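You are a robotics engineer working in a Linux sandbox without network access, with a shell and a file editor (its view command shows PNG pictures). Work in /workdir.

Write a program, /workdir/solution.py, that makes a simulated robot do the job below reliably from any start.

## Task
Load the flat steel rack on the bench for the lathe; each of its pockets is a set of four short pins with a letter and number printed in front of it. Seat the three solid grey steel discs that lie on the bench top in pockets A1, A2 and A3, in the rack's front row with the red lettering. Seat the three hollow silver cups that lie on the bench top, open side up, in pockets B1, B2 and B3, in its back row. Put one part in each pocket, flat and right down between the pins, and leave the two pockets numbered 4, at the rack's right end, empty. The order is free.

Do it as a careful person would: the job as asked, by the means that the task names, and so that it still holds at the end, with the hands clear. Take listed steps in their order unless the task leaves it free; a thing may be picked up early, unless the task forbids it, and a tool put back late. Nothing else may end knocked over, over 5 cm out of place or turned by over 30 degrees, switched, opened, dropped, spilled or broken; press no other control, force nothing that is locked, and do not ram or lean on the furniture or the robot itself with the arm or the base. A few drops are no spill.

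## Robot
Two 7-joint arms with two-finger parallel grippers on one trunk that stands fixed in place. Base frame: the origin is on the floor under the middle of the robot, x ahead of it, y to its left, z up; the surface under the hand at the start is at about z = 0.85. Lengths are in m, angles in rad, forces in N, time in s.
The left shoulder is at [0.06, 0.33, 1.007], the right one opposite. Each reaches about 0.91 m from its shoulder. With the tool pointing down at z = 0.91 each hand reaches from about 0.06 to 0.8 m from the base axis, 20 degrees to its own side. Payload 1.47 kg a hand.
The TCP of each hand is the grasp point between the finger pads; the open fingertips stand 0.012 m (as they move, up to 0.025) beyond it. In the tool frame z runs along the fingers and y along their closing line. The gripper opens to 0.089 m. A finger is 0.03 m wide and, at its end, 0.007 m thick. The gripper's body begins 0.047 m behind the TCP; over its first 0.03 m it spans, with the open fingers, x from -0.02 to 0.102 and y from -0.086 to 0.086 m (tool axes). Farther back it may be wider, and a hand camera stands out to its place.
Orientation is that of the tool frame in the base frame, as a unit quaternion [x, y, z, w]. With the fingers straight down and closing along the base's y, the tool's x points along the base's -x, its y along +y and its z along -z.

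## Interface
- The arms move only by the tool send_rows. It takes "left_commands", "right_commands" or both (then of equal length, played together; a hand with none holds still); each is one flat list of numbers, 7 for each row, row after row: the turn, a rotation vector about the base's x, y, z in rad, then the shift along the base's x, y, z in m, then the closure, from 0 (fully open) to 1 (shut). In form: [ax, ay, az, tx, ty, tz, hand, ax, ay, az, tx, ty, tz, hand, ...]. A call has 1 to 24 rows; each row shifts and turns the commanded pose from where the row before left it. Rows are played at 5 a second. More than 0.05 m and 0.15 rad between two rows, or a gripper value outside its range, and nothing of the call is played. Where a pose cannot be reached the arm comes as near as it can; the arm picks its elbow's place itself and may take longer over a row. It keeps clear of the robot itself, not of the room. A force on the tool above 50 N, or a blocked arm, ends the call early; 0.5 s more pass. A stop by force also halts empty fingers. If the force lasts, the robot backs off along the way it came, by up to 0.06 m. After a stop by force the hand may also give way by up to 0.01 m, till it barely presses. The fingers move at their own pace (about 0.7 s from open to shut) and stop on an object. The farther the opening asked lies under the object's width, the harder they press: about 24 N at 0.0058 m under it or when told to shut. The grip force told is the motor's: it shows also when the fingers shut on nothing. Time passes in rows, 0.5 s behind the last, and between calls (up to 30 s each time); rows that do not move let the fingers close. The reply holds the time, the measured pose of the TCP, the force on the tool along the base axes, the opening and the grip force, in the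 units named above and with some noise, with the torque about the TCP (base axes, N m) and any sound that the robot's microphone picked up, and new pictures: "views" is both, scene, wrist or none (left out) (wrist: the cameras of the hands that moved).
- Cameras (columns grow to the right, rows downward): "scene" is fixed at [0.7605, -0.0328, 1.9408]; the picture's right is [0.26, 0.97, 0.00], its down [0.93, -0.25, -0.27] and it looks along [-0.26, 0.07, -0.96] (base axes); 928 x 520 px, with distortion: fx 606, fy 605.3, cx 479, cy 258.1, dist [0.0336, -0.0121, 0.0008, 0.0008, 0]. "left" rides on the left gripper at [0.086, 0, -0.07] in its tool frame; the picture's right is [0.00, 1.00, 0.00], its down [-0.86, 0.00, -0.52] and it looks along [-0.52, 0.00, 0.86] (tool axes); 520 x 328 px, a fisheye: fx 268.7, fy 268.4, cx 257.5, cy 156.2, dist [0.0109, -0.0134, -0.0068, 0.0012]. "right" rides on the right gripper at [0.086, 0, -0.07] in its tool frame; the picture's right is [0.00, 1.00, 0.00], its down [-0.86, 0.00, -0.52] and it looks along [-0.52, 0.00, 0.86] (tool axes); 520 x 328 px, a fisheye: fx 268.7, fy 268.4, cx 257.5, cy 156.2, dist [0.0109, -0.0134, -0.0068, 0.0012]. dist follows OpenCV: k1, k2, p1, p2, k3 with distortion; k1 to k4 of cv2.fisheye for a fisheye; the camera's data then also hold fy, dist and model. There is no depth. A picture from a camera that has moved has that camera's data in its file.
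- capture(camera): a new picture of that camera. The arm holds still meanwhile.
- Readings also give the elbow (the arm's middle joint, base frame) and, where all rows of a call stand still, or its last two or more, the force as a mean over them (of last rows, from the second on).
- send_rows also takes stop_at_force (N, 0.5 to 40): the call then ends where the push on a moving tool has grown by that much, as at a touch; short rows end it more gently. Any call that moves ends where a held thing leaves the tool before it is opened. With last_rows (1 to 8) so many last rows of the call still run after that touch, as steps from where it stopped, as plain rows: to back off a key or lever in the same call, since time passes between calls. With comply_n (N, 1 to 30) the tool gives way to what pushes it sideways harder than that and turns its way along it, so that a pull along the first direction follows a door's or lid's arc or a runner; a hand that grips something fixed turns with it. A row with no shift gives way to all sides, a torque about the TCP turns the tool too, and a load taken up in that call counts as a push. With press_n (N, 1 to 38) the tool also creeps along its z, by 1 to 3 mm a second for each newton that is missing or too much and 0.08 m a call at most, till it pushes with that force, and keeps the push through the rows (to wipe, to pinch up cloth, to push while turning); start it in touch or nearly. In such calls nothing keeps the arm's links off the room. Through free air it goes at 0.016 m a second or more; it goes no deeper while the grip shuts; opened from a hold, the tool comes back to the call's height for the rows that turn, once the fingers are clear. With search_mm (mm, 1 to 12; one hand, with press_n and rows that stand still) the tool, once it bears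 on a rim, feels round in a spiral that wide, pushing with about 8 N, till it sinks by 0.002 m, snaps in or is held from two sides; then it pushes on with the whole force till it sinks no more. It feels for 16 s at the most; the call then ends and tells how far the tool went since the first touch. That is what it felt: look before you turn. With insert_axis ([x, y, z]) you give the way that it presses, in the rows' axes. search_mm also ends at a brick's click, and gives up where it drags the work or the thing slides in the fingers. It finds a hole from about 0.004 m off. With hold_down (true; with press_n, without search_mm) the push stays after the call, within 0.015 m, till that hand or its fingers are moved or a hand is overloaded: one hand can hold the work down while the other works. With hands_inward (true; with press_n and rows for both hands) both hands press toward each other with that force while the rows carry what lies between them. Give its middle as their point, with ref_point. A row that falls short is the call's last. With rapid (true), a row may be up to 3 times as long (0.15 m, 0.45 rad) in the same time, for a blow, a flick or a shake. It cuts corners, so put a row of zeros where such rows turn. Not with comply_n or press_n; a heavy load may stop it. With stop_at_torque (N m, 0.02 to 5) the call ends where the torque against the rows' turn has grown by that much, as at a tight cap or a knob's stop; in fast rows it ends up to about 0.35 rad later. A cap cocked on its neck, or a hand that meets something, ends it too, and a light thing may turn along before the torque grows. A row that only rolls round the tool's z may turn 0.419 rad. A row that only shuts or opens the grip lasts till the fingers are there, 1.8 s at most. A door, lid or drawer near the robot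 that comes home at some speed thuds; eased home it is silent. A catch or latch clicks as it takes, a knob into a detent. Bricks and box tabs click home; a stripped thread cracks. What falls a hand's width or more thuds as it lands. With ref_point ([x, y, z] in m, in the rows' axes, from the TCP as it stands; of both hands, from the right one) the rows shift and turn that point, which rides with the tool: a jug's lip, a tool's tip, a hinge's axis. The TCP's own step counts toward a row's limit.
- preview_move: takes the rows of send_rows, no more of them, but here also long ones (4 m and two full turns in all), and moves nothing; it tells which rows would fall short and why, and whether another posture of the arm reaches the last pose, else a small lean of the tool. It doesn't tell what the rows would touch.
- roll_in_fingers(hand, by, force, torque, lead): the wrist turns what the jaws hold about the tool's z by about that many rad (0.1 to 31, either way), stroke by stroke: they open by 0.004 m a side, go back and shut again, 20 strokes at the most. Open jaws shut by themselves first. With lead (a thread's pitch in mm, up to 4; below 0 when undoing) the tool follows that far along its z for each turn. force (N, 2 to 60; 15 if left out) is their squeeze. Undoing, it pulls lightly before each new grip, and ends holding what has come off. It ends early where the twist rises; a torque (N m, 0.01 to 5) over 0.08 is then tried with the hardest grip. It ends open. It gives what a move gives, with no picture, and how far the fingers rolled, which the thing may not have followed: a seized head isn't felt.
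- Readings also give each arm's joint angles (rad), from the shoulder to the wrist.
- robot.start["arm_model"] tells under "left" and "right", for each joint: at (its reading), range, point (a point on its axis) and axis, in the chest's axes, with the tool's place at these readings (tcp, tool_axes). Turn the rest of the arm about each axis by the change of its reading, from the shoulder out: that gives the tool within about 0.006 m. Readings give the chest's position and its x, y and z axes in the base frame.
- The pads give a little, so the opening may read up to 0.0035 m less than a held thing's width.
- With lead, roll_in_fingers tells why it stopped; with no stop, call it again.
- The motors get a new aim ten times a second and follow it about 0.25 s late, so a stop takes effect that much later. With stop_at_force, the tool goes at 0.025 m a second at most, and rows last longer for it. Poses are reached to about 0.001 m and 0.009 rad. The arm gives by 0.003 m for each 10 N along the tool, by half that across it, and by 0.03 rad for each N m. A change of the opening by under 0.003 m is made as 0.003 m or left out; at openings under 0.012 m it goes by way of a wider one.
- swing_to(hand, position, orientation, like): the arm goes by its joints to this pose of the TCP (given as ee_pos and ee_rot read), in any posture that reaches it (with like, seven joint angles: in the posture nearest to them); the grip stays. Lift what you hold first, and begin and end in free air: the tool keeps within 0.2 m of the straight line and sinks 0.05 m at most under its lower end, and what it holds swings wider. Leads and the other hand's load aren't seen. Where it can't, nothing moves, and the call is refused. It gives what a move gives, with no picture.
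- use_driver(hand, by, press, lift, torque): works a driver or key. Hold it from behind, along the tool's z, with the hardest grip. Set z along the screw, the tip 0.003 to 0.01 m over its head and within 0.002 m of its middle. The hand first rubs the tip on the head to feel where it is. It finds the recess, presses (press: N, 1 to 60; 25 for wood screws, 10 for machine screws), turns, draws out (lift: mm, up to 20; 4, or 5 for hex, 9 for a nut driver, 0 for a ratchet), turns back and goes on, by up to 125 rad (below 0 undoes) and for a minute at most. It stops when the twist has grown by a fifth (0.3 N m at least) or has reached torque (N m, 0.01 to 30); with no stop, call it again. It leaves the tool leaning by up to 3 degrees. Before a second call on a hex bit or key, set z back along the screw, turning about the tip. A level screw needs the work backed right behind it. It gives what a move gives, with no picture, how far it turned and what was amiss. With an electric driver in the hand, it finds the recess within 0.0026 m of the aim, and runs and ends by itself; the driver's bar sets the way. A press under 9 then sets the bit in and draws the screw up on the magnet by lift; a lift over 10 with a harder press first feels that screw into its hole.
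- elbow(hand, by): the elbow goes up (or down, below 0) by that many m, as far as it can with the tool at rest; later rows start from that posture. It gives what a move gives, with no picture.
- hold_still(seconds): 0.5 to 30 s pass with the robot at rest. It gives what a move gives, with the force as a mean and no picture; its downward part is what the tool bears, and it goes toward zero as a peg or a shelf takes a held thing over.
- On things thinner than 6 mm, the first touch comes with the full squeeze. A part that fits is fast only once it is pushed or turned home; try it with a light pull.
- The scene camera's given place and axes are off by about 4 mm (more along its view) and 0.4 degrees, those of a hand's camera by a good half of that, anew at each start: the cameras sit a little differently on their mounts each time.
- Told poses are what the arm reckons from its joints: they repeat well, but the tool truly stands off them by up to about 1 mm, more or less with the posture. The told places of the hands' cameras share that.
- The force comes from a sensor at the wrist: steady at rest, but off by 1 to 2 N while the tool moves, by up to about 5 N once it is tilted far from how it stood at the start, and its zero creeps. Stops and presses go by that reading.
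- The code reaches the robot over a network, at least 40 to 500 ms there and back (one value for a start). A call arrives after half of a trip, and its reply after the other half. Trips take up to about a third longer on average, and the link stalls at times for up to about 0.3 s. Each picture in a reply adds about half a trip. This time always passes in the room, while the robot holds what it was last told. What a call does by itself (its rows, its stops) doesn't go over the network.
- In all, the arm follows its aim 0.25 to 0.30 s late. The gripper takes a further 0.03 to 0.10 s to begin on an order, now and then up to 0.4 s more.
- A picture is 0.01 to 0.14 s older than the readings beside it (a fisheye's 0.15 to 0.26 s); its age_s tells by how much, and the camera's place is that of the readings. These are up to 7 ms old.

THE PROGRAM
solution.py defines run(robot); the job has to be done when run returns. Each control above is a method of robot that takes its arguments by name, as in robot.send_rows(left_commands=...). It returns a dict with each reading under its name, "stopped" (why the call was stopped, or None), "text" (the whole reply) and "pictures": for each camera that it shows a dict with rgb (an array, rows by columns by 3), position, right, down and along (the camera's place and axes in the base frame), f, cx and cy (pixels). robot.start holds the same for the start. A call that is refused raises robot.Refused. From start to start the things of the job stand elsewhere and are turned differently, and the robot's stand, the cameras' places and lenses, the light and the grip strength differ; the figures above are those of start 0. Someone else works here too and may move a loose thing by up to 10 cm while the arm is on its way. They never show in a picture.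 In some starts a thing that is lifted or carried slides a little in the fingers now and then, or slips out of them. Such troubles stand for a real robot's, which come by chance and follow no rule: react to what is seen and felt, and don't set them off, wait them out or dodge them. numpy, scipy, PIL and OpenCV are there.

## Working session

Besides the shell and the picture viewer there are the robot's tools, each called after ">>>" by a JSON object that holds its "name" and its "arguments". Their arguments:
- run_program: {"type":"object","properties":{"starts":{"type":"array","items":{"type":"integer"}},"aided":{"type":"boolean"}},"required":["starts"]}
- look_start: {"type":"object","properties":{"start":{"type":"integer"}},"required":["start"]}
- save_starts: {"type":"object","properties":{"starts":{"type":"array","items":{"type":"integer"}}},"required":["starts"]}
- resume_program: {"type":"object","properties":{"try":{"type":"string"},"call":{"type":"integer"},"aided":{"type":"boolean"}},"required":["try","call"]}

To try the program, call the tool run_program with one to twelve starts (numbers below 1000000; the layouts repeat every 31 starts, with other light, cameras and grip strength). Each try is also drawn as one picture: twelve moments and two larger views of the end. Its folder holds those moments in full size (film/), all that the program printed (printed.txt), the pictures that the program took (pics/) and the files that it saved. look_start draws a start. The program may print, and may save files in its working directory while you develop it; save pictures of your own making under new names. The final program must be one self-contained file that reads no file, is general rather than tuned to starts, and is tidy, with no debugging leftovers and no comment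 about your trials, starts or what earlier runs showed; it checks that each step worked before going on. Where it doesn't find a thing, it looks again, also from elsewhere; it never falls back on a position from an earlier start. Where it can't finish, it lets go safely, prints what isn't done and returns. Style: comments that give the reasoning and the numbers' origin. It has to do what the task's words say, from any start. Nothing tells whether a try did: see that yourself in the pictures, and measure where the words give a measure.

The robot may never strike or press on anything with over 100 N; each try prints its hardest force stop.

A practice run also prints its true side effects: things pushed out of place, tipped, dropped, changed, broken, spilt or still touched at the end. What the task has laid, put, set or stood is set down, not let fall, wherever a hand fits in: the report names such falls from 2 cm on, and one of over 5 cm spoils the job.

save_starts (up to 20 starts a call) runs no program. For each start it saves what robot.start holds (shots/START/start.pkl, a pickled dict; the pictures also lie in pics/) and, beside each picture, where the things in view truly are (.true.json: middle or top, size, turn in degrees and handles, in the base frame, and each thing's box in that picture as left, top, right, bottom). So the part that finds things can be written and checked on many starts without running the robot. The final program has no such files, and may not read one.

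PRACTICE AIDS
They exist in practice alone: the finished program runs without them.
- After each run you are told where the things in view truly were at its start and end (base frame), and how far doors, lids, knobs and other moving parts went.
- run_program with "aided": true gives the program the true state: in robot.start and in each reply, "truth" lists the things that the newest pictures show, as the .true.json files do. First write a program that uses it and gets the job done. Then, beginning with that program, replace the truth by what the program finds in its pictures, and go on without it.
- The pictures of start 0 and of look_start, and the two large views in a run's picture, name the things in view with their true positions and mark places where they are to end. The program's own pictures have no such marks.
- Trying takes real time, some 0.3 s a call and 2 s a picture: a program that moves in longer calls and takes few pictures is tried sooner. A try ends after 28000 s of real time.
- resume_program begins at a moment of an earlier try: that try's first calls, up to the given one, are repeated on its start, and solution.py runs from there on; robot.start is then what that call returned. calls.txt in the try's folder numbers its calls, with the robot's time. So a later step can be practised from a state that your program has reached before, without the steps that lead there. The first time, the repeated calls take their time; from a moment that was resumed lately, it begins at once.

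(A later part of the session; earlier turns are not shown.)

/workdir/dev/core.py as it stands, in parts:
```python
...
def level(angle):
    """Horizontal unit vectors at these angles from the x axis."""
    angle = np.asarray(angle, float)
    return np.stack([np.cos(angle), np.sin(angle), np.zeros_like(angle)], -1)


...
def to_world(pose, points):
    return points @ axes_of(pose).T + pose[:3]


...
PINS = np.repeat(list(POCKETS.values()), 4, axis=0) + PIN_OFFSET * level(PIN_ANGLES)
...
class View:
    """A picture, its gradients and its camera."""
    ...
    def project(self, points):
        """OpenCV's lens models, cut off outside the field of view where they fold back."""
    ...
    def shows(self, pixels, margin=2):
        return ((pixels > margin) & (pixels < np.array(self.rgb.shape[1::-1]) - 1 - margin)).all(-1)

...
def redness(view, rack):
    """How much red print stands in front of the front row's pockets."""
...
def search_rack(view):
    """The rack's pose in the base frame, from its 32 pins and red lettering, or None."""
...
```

>>> {"name": "run_program", "arguments": {"starts": [127], "aided": false}}

```text
start 127: the program ran to its end; ended at 482 s after 290 calls; force stops 0; side effects: none; picture: runs/022_start127/film.png
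truly, at the start (base frame, m): turned bearing cup middle [0.5, 0.2, 0.863], turned -90.0 degrees; rack pocket b1 top [0.715, 0.065, 0.862], turned -90.0 degrees; turned bearing cup middle [0.5, 0.04, 0.863], turned -90.0 degrees; rack pocket b2 top [0.715, -0.045, 0.862], turned -90.0 degrees; turned bearing cup middle [0.5, -0.12, 0.863], turned -90.0 degrees; rack pocket b3 top [0.715, -0.155, 0.862], turned -90.0 degrees; steel billet middle [0.309, 0.31, 0.864], turned 155.0 degrees; rack pocket a1 top [0.615, 0.065, 0.862], turned -90.0 degrees; steel billet middle [0.343, 0.106, 0.864], turned 63.0 degrees; rack pocket a2 top [0.615, -0.045, 0.862], turned -90.0 degrees; steel billet middle [0.479, -0.307, 0.864], turned -56.0 degrees; rack pocket a3 top [0.615, -0.155, 0.862], turned -90.0 degrees; parts scale tare button middle [0.589, 0.205, 0.869], slid to -0.0 (shut 0.0, open 0.002); parts scale middle [0.675, 0.26, 0.859], turned -90.0 degrees; left bench drawer middle [0.482, 0.276, 0.713], slid to 0.0 (shut 0.0, open 0.38); gauge plunger middle [0.675, -0.47, 1.06], slid to -0.0 (shut 0.0, open 0.08)
truly, at the end (base frame, m): turned bearing cup middle [0.716, 0.065, 0.875], turned -90.0 degrees; rack pocket b1 top [0.715, 0.065, 0.862], turned -90.0 degrees; turned bearing cup middle [0.715, -0.044, 0.875], turned -89.0 degrees; rack pocket b2 top [0.715, -0.045, 0.862], turned -90.0 degrees; turned bearing cup middle [0.716, -0.155, 0.875], turned -89.0 degrees; rack pocket b3 top [0.715, -0.155, 0.862], turned -90.0 degrees; steel billet middle [0.616, 0.065, 0.876], turned 155.0 degrees; rack pocket a1 top [0.615, 0.065, 0.862], turned -90.0 degrees; steel billet middle [0.613, -0.046, 0.876], turned 65.0 degrees; rack pocket a2 top [0.615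, -0.045, 0.862], turned -90.0 degrees; steel billet middle [0.616, -0.153, 0.876], turned -53.0 degrees; rack pocket a3 top [0.615, -0.155, 0.862], turned -90.0 degrees
truly, parts that move: parts scale tare button slides from 0 (shut) to 2 (open) mm: -0 at the start, -0 to -0 on the way, -0 at the end; left bench drawer slides from 0 (shut) to 380 (open) mm: 0 at the start, 0 to 0 on the way, 0 at the end; gauge plunger slides from 0 (shut) to 80 (open) mm: -0 at the start, -0 to -0 on the way, -0 at the end; right bench drawer slides from 0 (shut) to 380 (open) mm: 0 at the start, 0 to 0 on the way, 0 at the end; press ram slides from 0 (shut) to 72 (open) mm: -0 at the start, -0 to -0 on the way, -0 at the end
Trying again: the right hand was stopped in row 2 (right hand): the held thing left the tool; the commanded pose is now the measured one
Trying again: the right hand was stopped in row 4 (right hand): the held thing left the tool; the commanded pose is now the measured one
Trying again: the disc has left the fingers
All six parts are seated.
```

>>> {"name": "run_program", "arguments": {"starts": [145,1001,2002,3003,4004,5005,6006,7007,8008,9009,10010,11011], "aided": false}}

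```text
start 145: the program ran to its end; ended at 322 s after 223 calls; force stops 0; side effects: none; picture: runs/023_start145/film.png
truly, at the start (base frame, m): turned bearing cup middle [0.55, 0.05, 0.863], turned -90.0 degrees; rack pocket b1 top [0.765, -0.085, 0.862], turned -90.0 degrees; turned bearing cup middle [0.55, -0.11, 0.863], turned -90.0 degrees; rack pocket b2 top [0.765, -0.195, 0.862], turned -90.0 degrees; turned bearing cup middle [0.55, -0.27, 0.863], turned -90.0 degrees; rack pocket b3 top [0.765, -0.305, 0.862], turned -90.0 degrees; steel billet middle [0.436, -0.206, 0.864], turned 148.0 degrees; rack pocket a1 top [0.665, -0.085, 0.862], turned -90.0 degrees; steel billet middle [0.358, -0.366, 0.864], turned 79.0 degrees; rack pocket a2 top [0.665, -0.195, 0.862], turned -90.0 degrees; steel billet middle [0.571, -0.51, 0.864], turned -15.0 degrees; rack pocket a3 top [0.665, -0.305, 0.862], turned -90.0 degrees; parts scale tare button middle [0.639, 0.055, 0.869], slid to -0.0 (shut 0.0, open 0.002); gauge plunger middle [0.725, -0.62, 1.06], slid to -0.0 (shut 0.0, open 0.08); parts scale middle [0.725, 0.11, 0.859], turned -90.0 degrees
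truly, at the end (base frame, m): turned bearing cup middle [0.765, -0.085, 0.875], turned -90.0 degrees; rack pocket b1 top [0.765, -0.085, 0.862], turned -90.0 degrees; turned bearing cup middle [0.766, -0.195, 0.875], turned -90.0 degrees; rack pocket b2 top [0.765, -0.195, 0.862], turned -90.0 degrees; turned bearing cup middle [0.766, -0.305, 0.875], turned -90.0 degrees; rack pocket b3 top [0.765, -0.305, 0.862], turned -90.0 degrees; steel billet middle [0.666, -0.085, 0.876], turned 148.0 degrees; rack pocket a1 top [0.665, -0.085, 0.862], turned -90.0 degrees; steel billet middle [0.666, -0.195, 0.876], turned 33.0 degrees; rack pocket a2 top [0.665, -0.195, 0.862], turned -90.0 degrees; steel billet middle [0.666, -0.305, 0.876], turned -15.0 degrees; rack pocket a3 top [0.665, -0.305, 0.862], turned -90.0 degrees
truly, parts that move: parts scale tare button slides from 0 (shut) to 2 (open) mm: -0 at the start, -0 to -0 on the way, -0 at the end; gauge plunger slides from 0 (shut) to 80 (open) mm: -0 at the start, -0 to -0 on the way, -0 at the end; left bench drawer slides from 0 (shut) to 380 (open) mm: 0 at the start, 0 to 0 on the way, 0 at the end; right bench drawer slides from 0 (shut) to 380 (open) mm: 0 at the start, 0 to 0 on the way, 0 at the end
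All six parts are seated.

start 1001: the program ran to its end; ended at 379 s after 228 calls; force stops 0; side effects: none; picture: runs/023_start1001/film.png
truly, at the start (base frame, m): turned bearing cup middle [0.55, 0.1, 0.863], turned -90.0 degrees; rack pocket b1 top [0.765, -0.035, 0.862], turned -90.0 degrees; turned bearing cup middle [0.55, -0.06, 0.863], turned -90.0 degrees; rack pocket b2 top [0.765, -0.145, 0.862], turned -90.0 degrees; turned bearing cup middle [0.55, -0.22, 0.863], turned -90.0 degrees; rack pocket b3 top [0.765, -0.255, 0.862], turned -90.0 degrees; steel billet middle [0.468, 0.234, 0.864], turned 67.0 degrees; rack pocket a1 top [0.665, -0.035, 0.862], turned -90.0 degrees; steel billet middle [0.508, -0.368, 0.864], turned 74.0 degrees; rack pocket a2 top [0.665, -0.145, 0.862], turned -90.0 degrees; steel billet middle [0.475, -0.505, 0.864], turned -160.0 degrees; rack pocket a3 top [0.665, -0.255, 0.862], turned -90.0 degrees; parts scale tare button middle [0.639, 0.105, 0.869], slid to -0.0 (shut 0.0, open 0.002); left bench drawer middle [0.532, 0.176, 0.713], slid to 0.0 (shut 0.0, open 0.38); parts scale middle [0.725, 0.16, 0.859], turned -90.0 degrees
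truly, at the end (base frame, m): turned bearing cup middle [0.766, -0.036, 0.875], turned -90.0 degrees; rack pocket b1 top [0.765, -0.035, 0.862], turned -90.0 degrees; turned bearing cup middle [0.766, -0.146, 0.875], turned -89.0 degrees; rack pocket b2 top [0.765, -0.145, 0.862], turned -90.0 degrees; turned bearing cup middle [0.767, -0.255, 0.875], turned -89.0 degrees; rack pocket b3 top [0.765, -0.255, 0.862], turned -90.0 degrees; steel billet middle [0.665, -0.035, 0.876], turned 67.0 degrees; rack pocket a1 top [0.665, -0.035, 0.862], turned -90.0 degrees; steel billet middle [0.666, -0.146, 0.876], turned 75.0 degrees; rack pocket a2 top [0.665, -0.145, 0.862], turned -90.0 degrees; steel billet middle [0.665, -0.255, 0.876], turned -159.0 degrees; rack pocket a3 top [0.665, -0.255, 0.862], turned -90.0 degrees
truly, parts that move: parts scale tare button slides from 0 (shut) to 2 (open) mm: -0 at the start, -0 to -0 on the way, -0 at the end; left bench drawer slides from 0 (shut) to 380 (open) mm: 0 at the start, 0 to 0 on the way, 0 at the end; gauge plunger slides from 0 (shut) to 80 (open) mm: -0 at the start, -0 to -0 on the way, -0 at the end; right bench drawer slides from 0 (shut) to 380 (open) mm: 0 at the start, 0 to 0 on the way, 0 at the end; spray bottle trigger turns from 0 (shut) to 20 (open) degrees: -0 at the start, -0 to -0 on the way, -0 at the end; press ram slides from 0 (shut) to 72 (open) mm: -0 at the start, -0 to -0 on the way, -0 at the end
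All six parts are seated.

start 2002: the program ran to its end; ended at 469 s after 246 calls; force stops 0; side effects: none; picture: runs/023_start2002/film.png
truly, at the start (base frame, m): turned bearing cup middle [0.45, 0.1, 0.863], turned -90.0 degrees; rack pocket b1 top [0.665, -0.035, 0.862], turned -90.0 degrees; turned bearing cup middle [0.45, -0.06, 0.863], turned -90.0 degrees; rack pocket b2 top [0.665, -0.145, 0.862], turned -90.0 degrees; turned bearing cup middle [0.45, -0.22, 0.863], turned -90.0 degrees; rack pocket b3 top [0.665, -0.255, 0.862], turned -90.0 degrees; steel billet middle [0.267, 0.03, 0.864], turned 65.0 degrees; rack pocket a1 top [0.565, -0.035, 0.862], turned -90.0 degrees; steel billet middle [0.296, -0.081, 0.864], turned -2.0 degrees; rack pocket a2 top [0.565, -0.145, 0.862], turned -90.0 degrees; steel billet middle [0.32, -0.457, 0.864], turned 91.0 degrees; rack pocket a3 top [0.565, -0.255, 0.862], turned -90.0 degrees; parts scale tare button middle [0.539, 0.105, 0.869], slid to -0.0 (shut 0.0, open 0.002); parts scale middle [0.625, 0.16, 0.859], turned -90.0 degrees; gauge plunger middle [0.625, -0.57, 1.06], slid to -0.0 (shut 0.0, open 0.08); left bench drawer middle [0.432, 0.176, 0.713], slid to 0.0 (shut 0.0, open 0.38)
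truly, at the end (base frame, m): turned bearing cup middle [0.666, -0.036, 0.875], turned -69.0 degrees; rack pocket b1 top [0.665, -0.035, 0.862], turned -90.0 degrees; turned bearing cup middle [0.666, -0.145, 0.875], turned -90.0 degrees; rack pocket b2 top [0.665, -0.145, 0.862], turned -90.0 degrees; turned bearing cup middle [0.666, -0.255, 0.875], turned -90.0 degrees; rack pocket b3 top [0.665, -0.255, 0.862], turned -90.0 degrees; steel billet middle [0.566, -0.035, 0.876], turned 66.0 degrees; rack pocket a1 top [0.565, -0.035, 0.862], turned -90.0 degrees; steel billet middle [0.566, -0.145, 0.876], turned -2.0 degrees; rack pocket a2 top [0.565, -0.145, 0.862], turned -90.0 degrees; steel billet middle [0.566, -0.255, 0.876], turned 57.0 degrees; rack pocket a3 top [0.565, -0.255, 0.862], turned -90.0 degrees
truly, parts that move: parts scale tare button slides from 0 (shut) to 2 (open) mm: -0 at the start, -0 to -0 on the way, -0 at the end; gauge plunger slides from 0 (shut) to 80 (open) mm: -0 at the start, -0 to -0 on the way, -0 at the end; left bench drawer slides from 0 (shut) to 380 (open) mm: 0 at the start, 0 to 0 on the way, 0 at the end; right bench drawer slides from 0 (shut) to 380 (open) mm: 0 at the start, 0 to 0 on the way, 0 at the end; press ram slides from 0 (shut) to 72 (open) mm: -0 at the start, -0 to -0 on the way, -0 at the end
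Trying again: the cup is no longer where it was seen
All six parts are seated.

start 3003: the program ran to its end; ended at 366 s after 230 calls; force stops 0; side effects: none; picture: runs/023_start3003/film.png
truly, at the start (base frame, m): turned bearing cup middle [0.45, 0.2, 0.863], turned -90.0 degrees; rack pocket b1 top [0.665, 0.065, 0.862], turned -90.0 degrees; turned bearing cup middle [0.45, 0.04, 0.863], turned -90.0 degrees; rack pocket b2 top [0.665, -0.045, 0.862], turned -90.0 degrees; turned bearing cup middle [0.45, -0.12, 0.863], turned -90.0 degrees; rack pocket b3 top [0.665, -0.155, 0.862], turned -90.0 degrees; steel billet middle [0.313, 0.153, 0.864], turned -46.0 degrees; rack pocket a1 top [0.565, 0.065, 0.862], turned -90.0 degrees; steel billet middle [0.286, -0.217, 0.864], turned -143.0 degrees; rack pocket a2 top [0.565, -0.045, 0.862], turned -90.0 degrees; steel billet middle [0.399, -0.301, 0.864], turned -180.0 degrees; rack pocket a3 top [0.565, -0.155, 0.862], turned -90.0 degrees; parts scale tare button middle [0.539, 0.205, 0.869], slid to -0.0 (shut 0.0, open 0.002); parts scale middle [0.625, 0.26, 0.859], turned -90.0 degrees; gauge plunger middle [0.625, -0.47, 1.06], slid to -0.0 (shut 0.0, open 0.08); left bench drawer middle [0.432, 0.276, 0.713], slid to 0.0 (shut 0.0, open 0.38)
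truly, at the end (base frame, m): turned bearing cup middle [0.665, 0.065, 0.875], turned -91.0 degrees; rack pocket b1 top [0.665, 0.065, 0.862], turned -90.0 degrees; turned bearing cup middle [0.665, -0.045, 0.875], turned -90.0 degrees; rack pocket b2 top [0.665, -0.045, 0.862], turned -90.0 degrees; turned bearing cup middle [0.666, -0.155, 0.875], turned -90.0 degrees; rack pocket b3 top [0.665, -0.155, 0.862], turned -90.0 degrees; steel billet middle [0.566, 0.065, 0.876], turned -57.0 degrees; rack pocket a1 top [0.565, 0.065, 0.862], turned -90.0 degrees; steel billet middle [0.566, -0.045, 0.876], turned -91.0 degrees; rack pocket a2 top [0.565, -0.045, 0.862], turned -90.0 degrees; steel billet middle [0.566, -0.155, 0.876], turned -174.0 degrees; rack pocket a3 top [0.565, -0.155, 0.862], turned -90.0 degrees
truly, parts that move: parts scale tare button slides from 0 (shut) to 2 (open) mm: -0 at the start, -0 to -0 on the way, -0 at the end; gauge plunger slides from 0 (shut) to 80 (open) mm: -0 at the start, -0 to -0 on the way, -0 at the end; left bench drawer slides from 0 (shut) to 380 (open) mm: 0 at the start, 0 to 0 on the way, 0 at the end; press ram slides from 0 (shut) to 72 (open) mm: -0 at the start, -0 to -0 on the way, -0 at the end; right bench drawer slides from 0 (shut) to 380 (open) mm: 0 at the start, 0 to 0 on the way, 0 at the end; spray bottle trigger turns from 0 (shut) to 20 (open) degrees: -0 at the start, -0 to -0 on the way, -0 at the end
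All six parts are seated.

start 4004: the program ran to its end; ended at 683 s after 319 calls; force stops 0; side effects: none; picture: runs/023_start4004/film.png
truly, at the start (base frame, m): turned bearing cup middle [0.55, 0.2, 0.863], turned -90.0 degrees; rack pocket b1 top [0.765, 0.065, 0.862], turned -90.0 degrees; turned bearing cup middle [0.55, 0.04, 0.863], turned -90.0 degrees; rack pocket b2 top [0.765, -0.045, 0.862], turned -90.0 degrees; turned bearing cup middle [0.55, -0.12, 0.863], turned -90.0 degrees; rack pocket b3 top [0.765, -0.155, 0.862], turned -90.0 degrees; steel billet middle [0.384, -0.058, 0.864], turned 25.0 degrees; rack pocket a1 top [0.665, 0.065, 0.862], turned -90.0 degrees; steel billet middle [0.362, 0.129, 0.864], turned 66.0 degrees; rack pocket a2 top [0.665, -0.045, 0.862], turned -90.0 degrees; steel billet middle [0.407, -0.176, 0.864], turned -116.0 degrees; rack pocket a3 top [0.665, -0.155, 0.862], turned -90.0 degrees; parts scale tare button middle [0.639, 0.205, 0.869], slid to -0.0 (shut 0.0, open 0.002); left bench drawer middle [0.532, 0.276, 0.713], slid to 0.0 (shut 0.0, open 0.38); parts scale middle [0.725, 0.26, 0.859], turned -90.0 degrees
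truly, at the end (base frame, m): turned bearing cup middle [0.766, 0.065, 0.875], turned -91.0 degrees; rack pocket b1 top [0.765, 0.065, 0.862], turned -90.0 degrees; turned bearing cup middle [0.765, -0.045, 0.875], turned -90.0 degrees; rack pocket b2 top [0.765, -0.045, 0.862], turned -90.0 degrees; turned bearing cup middle [0.766, -0.155, 0.875], turned -90.0 degrees; rack pocket b3 top [0.765, -0.155, 0.862], turned -90.0 degrees; steel billet middle [0.666, 0.064, 0.876], turned 66.0 degrees; rack pocket a1 top [0.665, 0.065, 0.862], turned -90.0 degrees; steel billet middle [0.665, -0.048, 0.876], turned 28.0 degrees; rack pocket a2 top [0.665, -0.045, 0.862], turned -90.0 degrees; steel billet middle [0.666, -0.154, 0.876], turned -122.0 degrees; rack pocket a3 top [0.665, -0.155, 0.862], turned -90.0 degrees
truly, parts that move: parts scale tare button slides from 0 (shut) to 2 (open) mm: -0 at the start, -0 to -0 on the way, -0 at the end; left bench drawer slides from 0 (shut) to 380 (open) mm: 0 at the start, 0 to 0 on the way, 0 at the end; gauge plunger slides from 0 (shut) to 80 (open) mm: -0 at the start, -0 to -0 on the way, -0 at the end; right bench drawer slides from 0 (shut) to 380 (open) mm: 0 at the start, 0 to 0 on the way, 0 at the end; spray bottle trigger turns from 0 (shut) to 20 (open) degrees: -0 at the start, -0 to -0 on the way, -0 at the end
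Trying again: the left hand was stopped in row 6 (left hand): the held thing left the tool; the commanded pose is now the measured one
Trying again: the right hand was stopped in row 4 (right hand): the held thing left the tool; the commanded pose is now the measured one
Trying again: the right hand was stopped in row 5 (right hand): the held thing left the tool; the commanded pose is now the measured one
All six parts are seated.

start 5005: the program ran to its end; ended at 433 s after 227 calls; force stops 0; side effects: none; picture: runs/023_start5005/film.png
truly, at the start (base frame, m): turned bearing cup middle [0.5, 0.2, 0.863], turned -90.0 degrees; rack pocket b1 top [0.715, 0.065, 0.862], turned -90.0 degrees; turned bearing cup middle [0.5, 0.04, 0.863], turned -90.0 degrees; rack pocket b2 top [0.715, -0.045, 0.862], turned -90.0 degrees; turned bearing cup middle [0.5, -0.12, 0.863], turned -90.0 degrees; rack pocket b3 top [0.715, -0.155, 0.862], turned -90.0 degrees; steel billet middle [0.411, 0.271, 0.864], turned -151.0 degrees; rack pocket a1 top [0.615, 0.065, 0.862], turned -90.0 degrees; steel billet middle [0.327, -0.154, 0.864], turned 128.0 degrees; rack pocket a2 top [0.615, -0.045, 0.862], turned -90.0 degrees; steel billet middle [0.427, -0.25, 0.864], turned 55.0 degrees; rack pocket a3 top [0.615, -0.155, 0.862], turned -90.0 degrees; parts scale tare button middle [0.589, 0.205, 0.869], slid to -0.0 (shut 0.0, open 0.002); parts scale middle [0.675, 0.26, 0.859], turned -90.0 degrees
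truly, at the end (base frame, m): turned bearing cup middle [0.716, 0.065, 0.875], turned -90.0 degrees; rack pocket b1 top [0.715, 0.065, 0.862], turned -90.0 degrees; turned bearing cup middle [0.715, -0.044, 0.875], turned -90.0 degrees; rack pocket b2 top [0.715, -0.045, 0.862], turned -90.0 degrees; turned bearing cup middle [0.716, -0.155, 0.875], turned -90.0 degrees; rack pocket b3 top [0.715, -0.155, 0.862], turned -90.0 degrees; steel billet middle [0.616, 0.064, 0.876], turned -150.0 degrees; rack pocket a1 top [0.615, 0.065, 0.862], turned -90.0 degrees; steel billet middle [0.614, -0.046, 0.876], turned 128.0 degrees; rack pocket a2 top [0.615, -0.045, 0.862], turned -90.0 degrees; steel billet middle [0.615, -0.154, 0.876], turned 55.0 degrees; rack pocket a3 top [0.615, -0.155, 0.862], turned -90.0 degrees
truly, parts that move: parts scale tare button slides from 0 (shut) to 2 (open) mm: -0 at the start, -0 to -0 on the way, -0 at the end; left bench drawer slides from 0 (shut) to 380 (open) mm: 0 at the start, 0 to 0 on the way, 0 at the end; gauge plunger slides from 0 (shut) to 80 (open) mm: -0 at the start, -0 to -0 on the way, -0 at the end; right bench drawer slides from 0 (shut) to 380 (open) mm: 0 at the start, 0 to 0 on the way, 0 at the end; press ram slides from 0 (shut) to 72 (open) mm: -0 at the start, -0 to -0 on the way, -0 at the end
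All six parts are seated.

start 6006: the program ran to its end; ended at 358 s after 231 calls; force stops 0; side effects: none; picture: runs/023_start6006/film.png
truly, at the start (base frame, m): turned bearing cup middle [0.5, 0.15, 0.863], turned -90.0 degrees; rack pocket b1 top [0.715, 0.015, 0.862], turned -90.0 degrees; turned bearing cup middle [0.5, -0.01, 0.863], turned -90.0 degrees; rack pocket b2 top [0.715, -0.095, 0.862], turned -90.0 degrees; turned bearing cup middle [0.5, -0.17, 0.863], turned -90.0 degrees; rack pocket b3 top [0.715, -0.205, 0.862], turned -90.0 degrees; steel billet middle [0.396, 0.049, 0.864], turned -154.0 degrees; rack pocket a1 top [0.615, 0.015, 0.862], turned -90.0 degrees; steel billet middle [0.38, -0.049, 0.864], turned -66.0 degrees; rack pocket a2 top [0.615, -0.095, 0.862], turned -90.0 degrees; steel billet middle [0.326, -0.367, 0.864], turned -121.0 degrees; rack pocket a3 top [0.615, -0.205, 0.862], turned -90.0 degrees; parts scale tare button middle [0.589, 0.155, 0.869], slid to -0.0 (shut 0.0, open 0.002); parts scale middle [0.675, 0.21, 0.859], turned -90.0 degrees
truly, at the end (base frame, m): turned bearing cup middle [0.716, 0.015, 0.875], turned -90.0 degrees; rack pocket b1 top [0.715, 0.015, 0.862], turned -90.0 degrees; turned bearing cup middle [0.716, -0.095, 0.875], turned -90.0 degrees; rack pocket b2 top [0.715, -0.095, 0.862], turned -90.0 degrees; turned bearing cup middle [0.716, -0.205, 0.875], turned -90.0 degrees; rack pocket b3 top [0.715, -0.205, 0.862], turned -90.0 degrees; steel billet middle [0.616, 0.016, 0.876], turned -154.0 degrees; rack pocket a1 top [0.615, 0.015, 0.862], turned -90.0 degrees; steel billet middle [0.617, -0.094, 0.876], turned -66.0 degrees; rack pocket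 a2 top [0.615, -0.095, 0.862], turned -90.0 degrees; steel billet middle [0.616, -0.205, 0.876], turned 175.0 degrees; rack pocket a3 top [0.615, -0.205, 0.862], turned -90.0 degrees
truly, parts that move: parts scale tare button slides from 0 (shut) to 2 (open) mm: -0 at the start, -0 to -0 on the way, -0 at the end; left bench drawer slides from 0 (shut) to 380 (open) mm: 0 at the start, 0 to 0 on the way, 0 at the end; gauge plunger slides from 0 (shut) to 80 (open) mm: -0 at the start, -0 to -0 on the way, -0 at the end; right bench drawer slides from 0 (shut) to 380 (open) mm: 0 at the start, 0 to 0 on the way, 0 at the end; spray bottle trigger turns from 0 (shut) to 20 (open) degrees: -0 at the start, -0 to -0 on the way, -0 at the end
All six parts are seated.

start 7007: the program ran to its end; ended at 419 s after 253 calls; force stops 0; side effects: none; picture: runs/023_start7007/film.png
truly, at the start (base frame, m): turned bearing cup middle [0.55, 0.2, 0.863], turned -90.0 degrees; rack pocket b1 top [0.765, 0.065, 0.862], turned -90.0 degrees; turned bearing cup middle [0.55, 0.04, 0.863], turned -90.0 degrees; rack pocket b2 top [0.765, -0.045, 0.862], turned -90.0 degrees; turned bearing cup middle [0.55, -0.12, 0.863], turned -90.0 degrees; rack pocket b3 top [0.765, -0.155, 0.862], turned -90.0 degrees; steel billet middle [0.552, 0.306, 0.864], turned -128.0 degrees; rack pocket a1 top [0.665, 0.065, 0.862], turned -90.0 degrees; steel billet middle [0.472, -0.205, 0.864], turned -168.0 degrees; rack pocket a2 top [0.665, -0.045, 0.862], turned -90.0 degrees; steel billet middle [0.557, -0.27, 0.864], turned -91.0 degrees; rack pocket a3 top [0.665, -0.155, 0.862], turned -90.0 degrees; parts scale tare button middle [0.639, 0.205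, 0.869], slid to -0.0 (shut 0.0, open 0.002); gauge plunger middle [0.725, -0.47, 1.06], slid to -0.0 (shut 0.0, open 0.08)
truly, at the end (base frame, m): turned bearing cup middle [0.766, 0.065, 0.875], turned -90.0 degrees; rack pocket b1 top [0.765, 0.065, 0.862], turned -90.0 degrees; turned bearing cup middle [0.766, -0.045, 0.875], turned -90.0 degrees; rack pocket b2 top [0.765, -0.045, 0.862], turned -90.0 degrees; turned bearing cup middle [0.766, -0.155, 0.875], turned -90.0 degrees; rack pocket b3 top [0.765, -0.155, 0.862], turned -90.0 degrees; steel billet middle [0.666, 0.065, 0.876], turned -128.0 degrees; rack pocket a1 top [0.665, 0.065, 0.862], turned -90.0 degrees; steel billet middle [0.665, -0.045, 0.876], turned -91.0 degrees; rack pocket a2 top [0.665, -0.045, 0.862], turned -90.0 degrees; steel billet middle [0.666, -0.156, 0.876], turned -169.0 degrees; rack pocket a3 top [0.665, -0.155, 0.862], turned -90.0 degrees
truly, parts that move: parts scale tare button slides from 0 (shut) to 2 (open) mm: -0 at the start, -0 to -0 on the way, -0 at the end; gauge plunger slides from 0 (shut) to 80 (open) mm: -0 at the start, -0 to -0 on the way, -0 at the end; right bench drawer slides from 0 (shut) to 380 (open) mm: 0 at the start, 0 to 0 on the way, 0 at the end; left bench drawer slides from 0 (shut) to 380 (open) mm: 0 at the start, 0 to 0 on the way, 0 at the end
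Trying again: the right hand was stopped in row 5 (right hand): the held thing left the tool; the commanded pose is now the measured one
All six parts are seated.

start 8008: the program ran to its end; ended at 394 s after 235 calls; force stops 0; side effects: none; picture: runs/023_start8008/film.png
truly, at the start (base frame, m): turned bearing cup middle [0.5, 0.15, 0.863], turned -90.0 degrees; rack pocket b1 top [0.715, 0.015, 0.862], turned -90.0 degrees; turned bearing cup middle [0.5, -0.01, 0.863], turned -90.0 degrees; rack pocket b2 top [0.715, -0.095, 0.862], turned -90.0 degrees; turned bearing cup middle [0.5, -0.17, 0.863], turned -90.0 degrees; rack pocket b3 top [0.715, -0.205, 0.862], turned -90.0 degrees; steel billet middle [0.47, 0.07, 0.864], turned 167.0 degrees; rack pocket a1 top [0.615, 0.015, 0.862], turned -90.0 degrees; steel billet middle [0.369, -0.158, 0.864], turned -134.0 degrees; rack pocket a2 top [0.615, -0.095, 0.862], turned -90.0 degrees; steel billet middle [0.402, -0.341, 0.864], turned -179.0 degrees; rack pocket a3 top [0.615, -0.205, 0.862], turned -90.0 degrees; parts scale tare button middle [0.589, 0.155, 0.869], slid to -0.0 (shut 0.0, open 0.002); parts scale middle [0.675, 0.21, 0.859], turned -90.0 degrees; left bench drawer middle [0.482, 0.226, 0.713], slid to 0.0 (shut 0.0, open 0.38)
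truly, at the end (base frame, m): turned bearing cup middle [0.715, 0.015, 0.875], turned -119.0 degrees; rack pocket b1 top [0.715, 0.015, 0.862], turned -90.0 degrees; turned bearing cup middle [0.716, -0.096, 0.875], turned -65.0 degrees; rack pocket b2 top [0.715, -0.095, 0.862], turned -90.0 degrees; turned bearing cup middle [0.715, -0.205, 0.875], turned -90.0 degrees; rack pocket b3 top [0.715, -0.205, 0.862], turned -90.0 degrees; steel billet middle [0.616, 0.016, 0.876], turned 166.0 degrees; rack pocket a1 top [0.615, 0.015, 0.862], turned -90.0 degrees; steel billet middle [0.616, -0.095, 0.876], turned -134.0 degrees; rack pocket a2 top [0.615, -0.095, 0.862], turned -90.0 degrees; steel billet middle [0.617, -0.206, 0.876], turned 164.0 degrees; rack pocket a3 top [0.615, -0.205, 0.862], turned -90.0 degrees
truly, parts that move: parts scale tare button slides from 0 (shut) to 2 (open) mm: -0 at the start, -0 to -0 on the way, -0 at the end; left bench drawer slides from 0 (shut) to 380 (open) mm: 0 at the start, 0 to 0 on the way, 0 at the end; gauge plunger slides from 0 (shut) to 80 (open) mm: -0 at the start, -0 to -0 on the way, -0 at the end; right bench drawer slides from 0 (shut) to 380 (open) mm: 0 at the start, 0 to 0 on the way, 0 at the end; spray bottle trigger turns from 0 (shut) to 20 (open) degrees: -0 at the start, -0 to -0 on the way, -0 at the end
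Trying again: the disc has left the fingers
All six parts are seated.

start 9009: the program ran to its end; ended at 453 s after 269 calls; force stops 0; side effects: none; picture: runs/023_start9009/film.png
truly, at the start (base frame, m): turned bearing cup middle [0.5, 0.15, 0.863], turned -90.0 degrees; rack pocket b1 top [0.715, 0.015, 0.862], turned -90.0 degrees; turned bearing cup middle [0.5, -0.01, 0.863], turned -90.0 degrees; rack pocket b2 top [0.715, -0.095, 0.862], turned -90.0 degrees; turned bearing cup middle [0.5, -0.17, 0.863], turned -90.0 degrees; rack pocket b3 top [0.715, -0.205, 0.862], turned -90.0 degrees; steel billet middle [0.319, -0.011, 0.864], turned -93.0 degrees; rack pocket a1 top [0.615, 0.015, 0.862], turned -90.0 degrees; steel billet middle [0.399, -0.108, 0.864], turned 106.0 degrees; rack pocket a2 top [0.615, -0.095, 0.862], turned -90.0 degrees; steel billet middle [0.345, -0.2, 0.864], turned -170.0 degrees; rack pocket a3 top [0.615, -0.205, 0.862], turned -90.0 degrees; parts scale tare button middle [0.589, 0.155, 0.869], slid to -0.0 (shut 0.0, open 0.002); parts scale middle [0.675, 0.21, 0.859], turned -90.0 degrees; left bench drawer middle [0.482, 0.226, 0.713], slid to 0.0 (shut 0.0, open 0.38)
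truly, at the end (base frame, m): turned bearing cup middle [0.716, 0.015, 0.875], turned -90.0 degrees; rack pocket b1 top [0.715, 0.015, 0.862], turned -90.0 degrees; turned bearing cup middle [0.716, -0.095, 0.875], turned -90.0 degrees; rack pocket b2 top [0.715, -0.095, 0.862], turned -90.0 degrees; turned bearing cup middle [0.716, -0.205, 0.875], turned -90.0 degrees; rack pocket b3 top [0.715, -0.205, 0.862], turned -90.0 degrees; steel billet middle [0.615, 0.014, 0.876], turned -96.0 degrees; rack pocket a1 top [0.615, 0.015, 0.862], turned -90.0 degrees; steel billet middle [0.616, -0.095, 0.876], turned 109.0 degrees; rack pocket a2 top [0.615, -0.095, 0.862], turned -90.0 degrees; steel billet middle [0.615, -0.205, 0.876], turned -159.0 degrees; rack pocket a3 top [0.615, -0.205, 0.862], turned -90.0 degrees
truly, parts that move: parts scale tare button slides from 0 (shut) to 2 (open) mm: -0 at the start, -0 to -0 on the way, -0 at the end; left bench drawer slides from 0 (shut) to 380 (open) mm: 0 at the start, 0 to 0 on the way, 0 at the end; gauge plunger slides from 0 (shut) to 80 (open) mm: -0 at the start, -0 to -0 on the way, -0 at the end; right bench drawer slides from 0 (shut) to 380 (open) mm: 0 at the start, 0 to 0 on the way, 0 at the end; spray bottle trigger turns from 0 (shut) to 20 (open) degrees: -0 at the start, -0 to -0 on the way, -0 at the end
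Trying again: the right hand was stopped in row 4 (right hand): the held thing left the tool; the commanded pose is now the measured one
Trying again: the right hand was stopped in row 7 (right hand): the held thing left the tool; the commanded pose is now the measured one
All six parts are seated.

start 10010: the program ran to its end; ended at 366 s after 253 calls; force stops 0; side effects: none; picture: runs/023_start10010/film.png
truly, at the start (base frame, m): turned bearing cup middle [0.5, 0.1, 0.863], turned -90.0 degrees; rack pocket b1 top [0.715, -0.035, 0.862], turned -90.0 degrees; turned bearing cup middle [0.5, -0.06, 0.863], turned -90.0 degrees; rack pocket b2 top [0.715, -0.145, 0.862], turned -90.0 degrees; turned bearing cup middle [0.5, -0.22, 0.863], turned -90.0 degrees; rack pocket b3 top [0.715, -0.255, 0.862], turned -90.0 degrees; steel billet middle [0.318, -0.144, 0.864], turned -30.0 degrees; rack pocket a1 top [0.615, -0.035, 0.862], turned -90.0 degrees; steel billet middle [0.397, 0.028, 0.864], turned 54.0 degrees; rack pocket a2 top [0.615, -0.145, 0.862], turned -90.0 degrees; steel billet middle [0.482, -0.348, 0.864], turned 68.0 degrees; rack pocket a3 top [0.615, -0.255, 0.862], turned -90.0 degrees; parts scale tare button middle [0.589, 0.105, 0.869], slid to -0.0 (shut 0.0, open 0.002); parts scale middle [0.675, 0.16, 0.859], turned -90.0 degrees
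truly, at the end (base frame, m): turned bearing cup middle [0.715, -0.036, 0.875], turned -90.0 degrees; rack pocket b1 top [0.715, -0.035, 0.862], turned -90.0 degrees; turned bearing cup middle [0.716, -0.145, 0.875], turned -90.0 degrees; rack pocket b2 top [0.715, -0.145, 0.862], turned -90.0 degrees; turned bearing cup middle [0.716, -0.254, 0.875], turned -113.0 degrees; rack pocket b3 top [0.715, -0.255, 0.862], turned -90.0 degrees; steel billet middle [0.615, -0.035, 0.876], turned 54.0 degrees; rack pocket a1 top [0.615, -0.035, 0.862], turned -90.0 degrees; steel billet middle [0.616, -0.145, 0.876], turned -23.0 degrees; rack pocket a2 top [0.615, -0.145, 0.862], turned -90.0 degrees; steel billet middle [0.615, -0.255, 0.876], turned 68.0 degrees; rack pocket a3 top [0.615, -0.255, 0.862], turned -90.0 degrees
truly, parts that move: parts scale tare button slides from 0 (shut) to 2 (open) mm: -0 at the start, -0 to -0 on the way, -0 at the end; left bench drawer slides from 0 (shut) to 380 (open) mm: 0 at the start, 0 to 0 on the way, 0 at the end; gauge plunger slides from 0 (shut) to 80 (open) mm: -0 at the start, -0 to -0 on the way, -0 at the end; right bench drawer slides from 0 (shut) to 380 (open) mm: 0 at the start, 0 to 0 on the way, 0 at the end
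Trying again: the cup is no longer where it was seen
All six parts are seated.

start 11011: the program ran to its end; ended at 4256 s after 1628 calls; force stops 0; side effects: none; picture: runs/023_start11011/film.png
truly, at the start (base frame, m): turned bearing cup middle [0.601, -0.318, 0.863], turned -135.0 degrees; rack pocket b1 top [0.658, -0.566, 0.862], turned -135.0 degrees; turned bearing cup middle [0.488, -0.431, 0.863], turned -135.0 degrees; rack pocket b2 top [0.58, -0.643, 0.862], turned -135.0 degrees; turned bearing cup middle [0.375, -0.544, 0.863], turned -135.0 degrees; rack pocket b3 top [0.502, -0.721, 0.862], turned -135.0 degrees; steel billet middle [0.478, -0.243, 0.864], turned 81.0 degrees; rack pocket a1 top [0.587, -0.495, 0.862], turned -135.0 degrees; steel billet middle [0.355, -0.296, 0.864], turned 158.0 degrees; rack pocket a2 top [0.509, -0.573, 0.862], turned -135.0 degrees; steel billet middle [0.253, -0.396, 0.864], turned -16.0 degrees; rack pocket a3 top [0.431, -0.651, 0.862], turned -135.0 degrees; gauge plunger middle [0.251, -0.916, 1.06], slid to -0.0 (shut 0.0, open 0.08); inspection stamp middle [0.583, -0.817, 0.886], turned -127.0 degrees; parts scale tare button middle [0.668, -0.378, 0.869], slid to -0.0 (shut 0.0, open 0.002); bore plug gauge middle [0.502, -0.898, 0.907], turned -135.0 degrees
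truly, at the end (base frame, m): turned bearing cup middle [0.658, -0.565, 0.875], turned -135.0 degrees; rack pocket b1 top [0.658, -0.566, 0.862], turned -135.0 degrees; turned bearing cup middle [0.58, -0.644, 0.875], turned -135.0 degrees; rack pocket b2 top [0.58, -0.643, 0.862], turned -135.0 degrees; turned bearing cup middle [0.729, -0.516, 0.871], turned 121.0 degrees; rack pocket b3 top [0.502, -0.721, 0.862], turned -135.0 degrees; steel billet middle [0.588, -0.495, 0.876], turned 164.0 degrees; rack pocket a1 top [0.587, -0.495, 0.862], turned -135.0 degrees; steel billet middle [0.51, -0.573, 0.876], turned 59.0 degrees; rack pocket a2 top [0.509, -0.573, 0.862], turned -135.0 degrees; steel billet middle [0.667, -0.416, 0.882], turned 103.0 degrees; rack pocket a3 top [0.431, -0.651, 0.862], turned -135.0 degrees
truly, parts that move: gauge plunger slides from 0 (shut) to 80 (open) mm: -0 at the start, -0 to -0 on the way, -0 at the end; parts scale tare button slides from 0 (shut) to 2 (open) mm: -0 at the start, -0 to -0 on the way, -0 at the end; right bench drawer slides from 0 (shut) to 380 (open) mm: 0 at the start, 0 to 0 on the way, 0 at the end; left bench drawer slides from 0 (shut) to 380 (open) mm: 0 at the start, 0 to 0 on the way, 0 at the end; spray bottle trigger turns from 0 (shut) to 20 (open) degrees: -0 at the start, -0 to -0 on the way, -0 at the end
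Trying again: the right hand was stopped in row 4 (right hand): the held thing left the tool; the commanded pose is now the measured one
Trying again: the right hand was stopped in row 6 (right hand): the held thing left the tool; the commanded pose is now the measured one
Looking again: a cup is not seen flat in its pocket
Trying again: the cup is not between the fingers
Trying again: the cup is no longer where it was seen
Looking again: a cup is not seen flat in its pocket
Looking again: a cup is not seen flat in its pocket
Trying again: the fingers did not close on the cup
Looking again: a cup is not seen flat in its pocket
Trying again: the right hand was stopped in row 2 (right hand): the held thing left the tool; the commanded pose is now the measured one
Looking again: a cup is not seen flat in its pocket
Looking again: a disc is not seen flat in its pocket
Looking again: a cup is not seen flat in its pocket
Trying again: the fingers did not close on the cup
Trying again: the cup has left the fingers
Looking again: a cup is not seen flat in its pocket
Looking again: a disc is not seen flat in its pocket
Looking again: a cup is not seen flat in its pocket
Looking again: a cup is not seen flat in its pocket
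Trying again: the cup has left the fingers
Looking again: a cup is not seen flat in its pocket
Trying again: the fingers did not close on the cup
Trying again: the fingers did not close on the cup
Looking again: a disc is not seen flat in its pocket
Looking again: a disc is not seen flat in its pocket
Looking again: a disc is not seen flat in its pocket
Not done: cup in B1
```

View /workdir/runs/023_start11011/film.png

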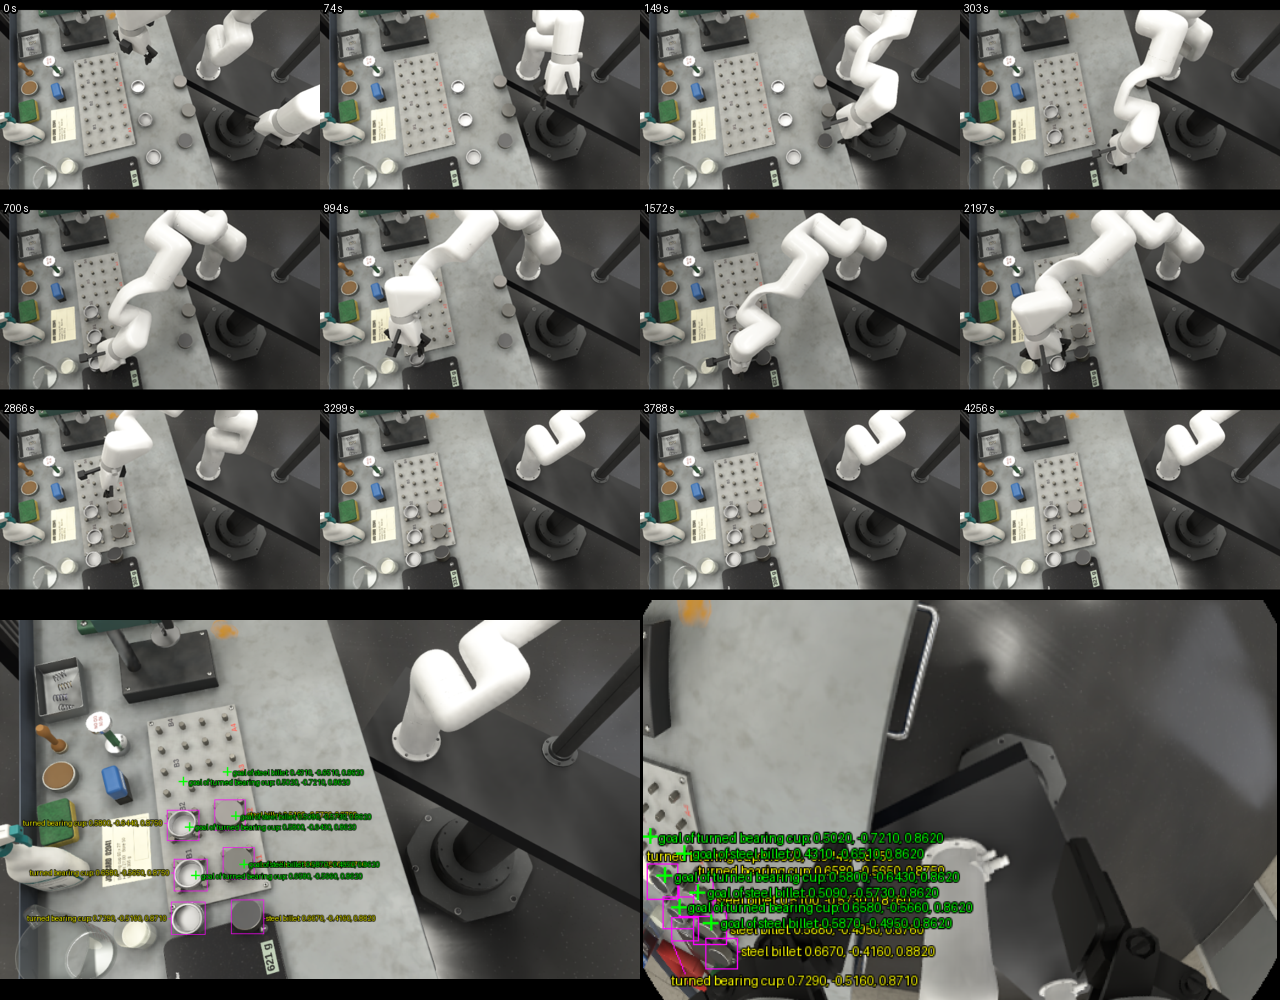

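```bash
cd /workdir/runs/023_start11011; ls pics | grep png | head -14 | tr '\n' ' '; ls pics | grep scene.png | tr '\n' ' '; ls -la --time-style=full-iso ../023_*/printed.txt | awk '{print $7, $9}'
```

```text
000_left.png 000_right.png 000_scene.png 010_scene.png 015_scene.png 019_left.png 023_left.png 027_left.png 033_right.png 040_scene.png 045_right.png 050_right.png 054_right.png 057_right.png 000_scene.png 010_scene.png 015_scene.png 040_scene.png 064_scene.png 075_scene.png 1205_scene.png 1402_scene.png 1555_scene.png 21:58:36.006086367 ../023_start1001/printed.txt
21:57:20.202086367 ../023_start10010/printed.txt
01:28:24.482086367 ../023_start11011/printed.txt
21:56:57.034086367 ../023_start145/printed.txt
22:00:26.710086367 ../023_start2002/printed.txt
21:56:17.678086367 ../023_start3003/printed.txt
22:09:48.606086367 ../023_start4004/printed.txt
21:57:52.070086367 ../023_start5005/printed.txt
21:57:59.374086367 ../023_start6006/printed.txt
21:57:43.474086367 ../023_start7007/printed.txt
21:58:35.462086367 ../023_start8008/printed.txt
21:58:57.578086367 ../023_start9009/printed.txt
```

```bash
cd /workdir/dev; export OMP_NUM_THREADS=1 OPENBLAS_NUM_THREADS=1; cat > t_rack9.py <<'EOF'
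import json, sys, time
import numpy as np, cv2
import core
from core import *
np.set_printoptions(precision=1, suppress=True, linewidth=200)
R='../runs/023_start11011/pics/'
def load(n):
    j = json.load(open(R+n+'.json')); j['rgb'] = cv2.imread(R+n+'.png')[..., ::-1]
    return View(j)
y=np.radians(-135); F=np.r_[np.array([0.587,-0.495,0.862]) + 0.165*level(y)+0.05*level(y+np.pi/2),0,0,y]
print('true', F*1000)
_fit=core.fit
def f(v,s,st,*a):
    r=_fit(v,s,st,*a); print('    start',st*1000,'->',r[0]*1000,f'share {r[1]:.2f} red', [round(float(redness(v[0],p)),2) for p in (r[0], r[0]-np.pi*np.eye(6)[5])], 'shown', v[0].shows(v[0].project(to_world(r[0],PINS))).mean()); return r
core.fit=f
ims=[]
for n in ('000_scene','010_scene','015_scene','019_left','023_left','027_left','033_right'):
    v=load(n); t0=time.time(); r=search_rack(v); print(n, r if r is None else r*1000, f'{time.time()-t0:.1f}s')
    if 'scene' in n: f([v],rack_shape,F,[0.01, 0.01, 0.006, 1e-4, 1e-4, 0.03], [3, 2, 1.5, 1.5])
a=cv2.imread(R+'010_scene.png'); b=cv2.imread(R+'033_right.png')
b=cv2.copyMakeBorder(b,0,520-328,0,0,0)
cv2.imwrite('m.png',np.hstack([a,b]))
print(json.load(open(R+'010_scene.json')))
EOF
python3 t_rack9.py
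```

```text
true [  505.7  -647.    862.      0.      0.  -2356.2]
    start [ 516.  -650.   862.     0.     0.   785.4] -> [ 516.5 -649.8  860.9   -0.     0.   789.3] share 0.30 red [0.02, 0.4] shown 1.0
000_scene None 3.7s
    start [  505.7  -647.    862.      0.      0.  -2356.2] -> [  502.8  -648.3   861.8     0.     -0.  -2351.5] share 0.20 red [0.05, 0.01] shown 1.0
    start [ 516.  -650.   862.     0.     0.   785.4] -> [ 516.6 -649.6  860.     0.    -0.   789.7] share 0.31 red [0.02, 0.37] shown 1.0
010_scene None 2.4s
    start [  505.7  -647.    862.      0.      0.  -2356.2] -> [  502.5  -649.1   861.6     0.     -0.  -2352. ] share 0.20 red [0.07, 0.01] shown 1.0
    start [ 516.  -650.   862.     0.     0.   785.4] -> [ 516.6 -649.6  860.    -0.    -0.   789.6] share 0.31 red [0.02, 0.36] shown 1.0
015_scene None 2.5s
    start [  505.7  -647.    862.      0.      0.  -2356.2] -> [  503.1  -647.1   861.2     0.     -0.  -2350.5] share 0.19 red [0.04, 0.02] shown 1.0
    start [ 464.  -106.   862.     0.     0.   785.4] -> [ 463.2 -105.6  861.9   -0.    -0.   785.8] share 0.16 red [0.01, 0.05] shown 0.90625
019_left None 2.6s
    start [492.   46.  862.    0.    0.  785.4] -> [492.2  46.9 863.6  -0.   -0.  782.6] share 0.13 red [0.01, 0.03] shown 1.0
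023_left None 3.0s
    start [526.  254.  862.    0.    0.  785.4] -> [524.2 252.7 863.4  -0.    0.  790.7] share 0.08 red [0.02, 0.03] shown 1.0
027_left None 3.0s
    start [ 584.  -560.   862.     0.     0.   785.4] -> [ 585.9 -566.5  863.1    0.    -0.   788.6] share 0.67 red [0.03, 0.24] shown 0.6875
033_right [  585.9  -566.5   863.1     0.     -0.  -2353. ] 2.7s
{'position': [0.7191, -0.2043, 1.8476], 'right': [-0.5209, 0.8536, 0.0], 'down': [0.7877, 0.4807, -0.3852], 'along': [-0.3288, -0.2007, -0.9228], 'f': 699.6, 'cx': 479.0, 'cy': 258.1, 'fy': 698.8, 'dist': [0.0336, -0.0121, 0.0008, 0.0008, 0], 'model': 'radial', 'age_s': 0.105}
```

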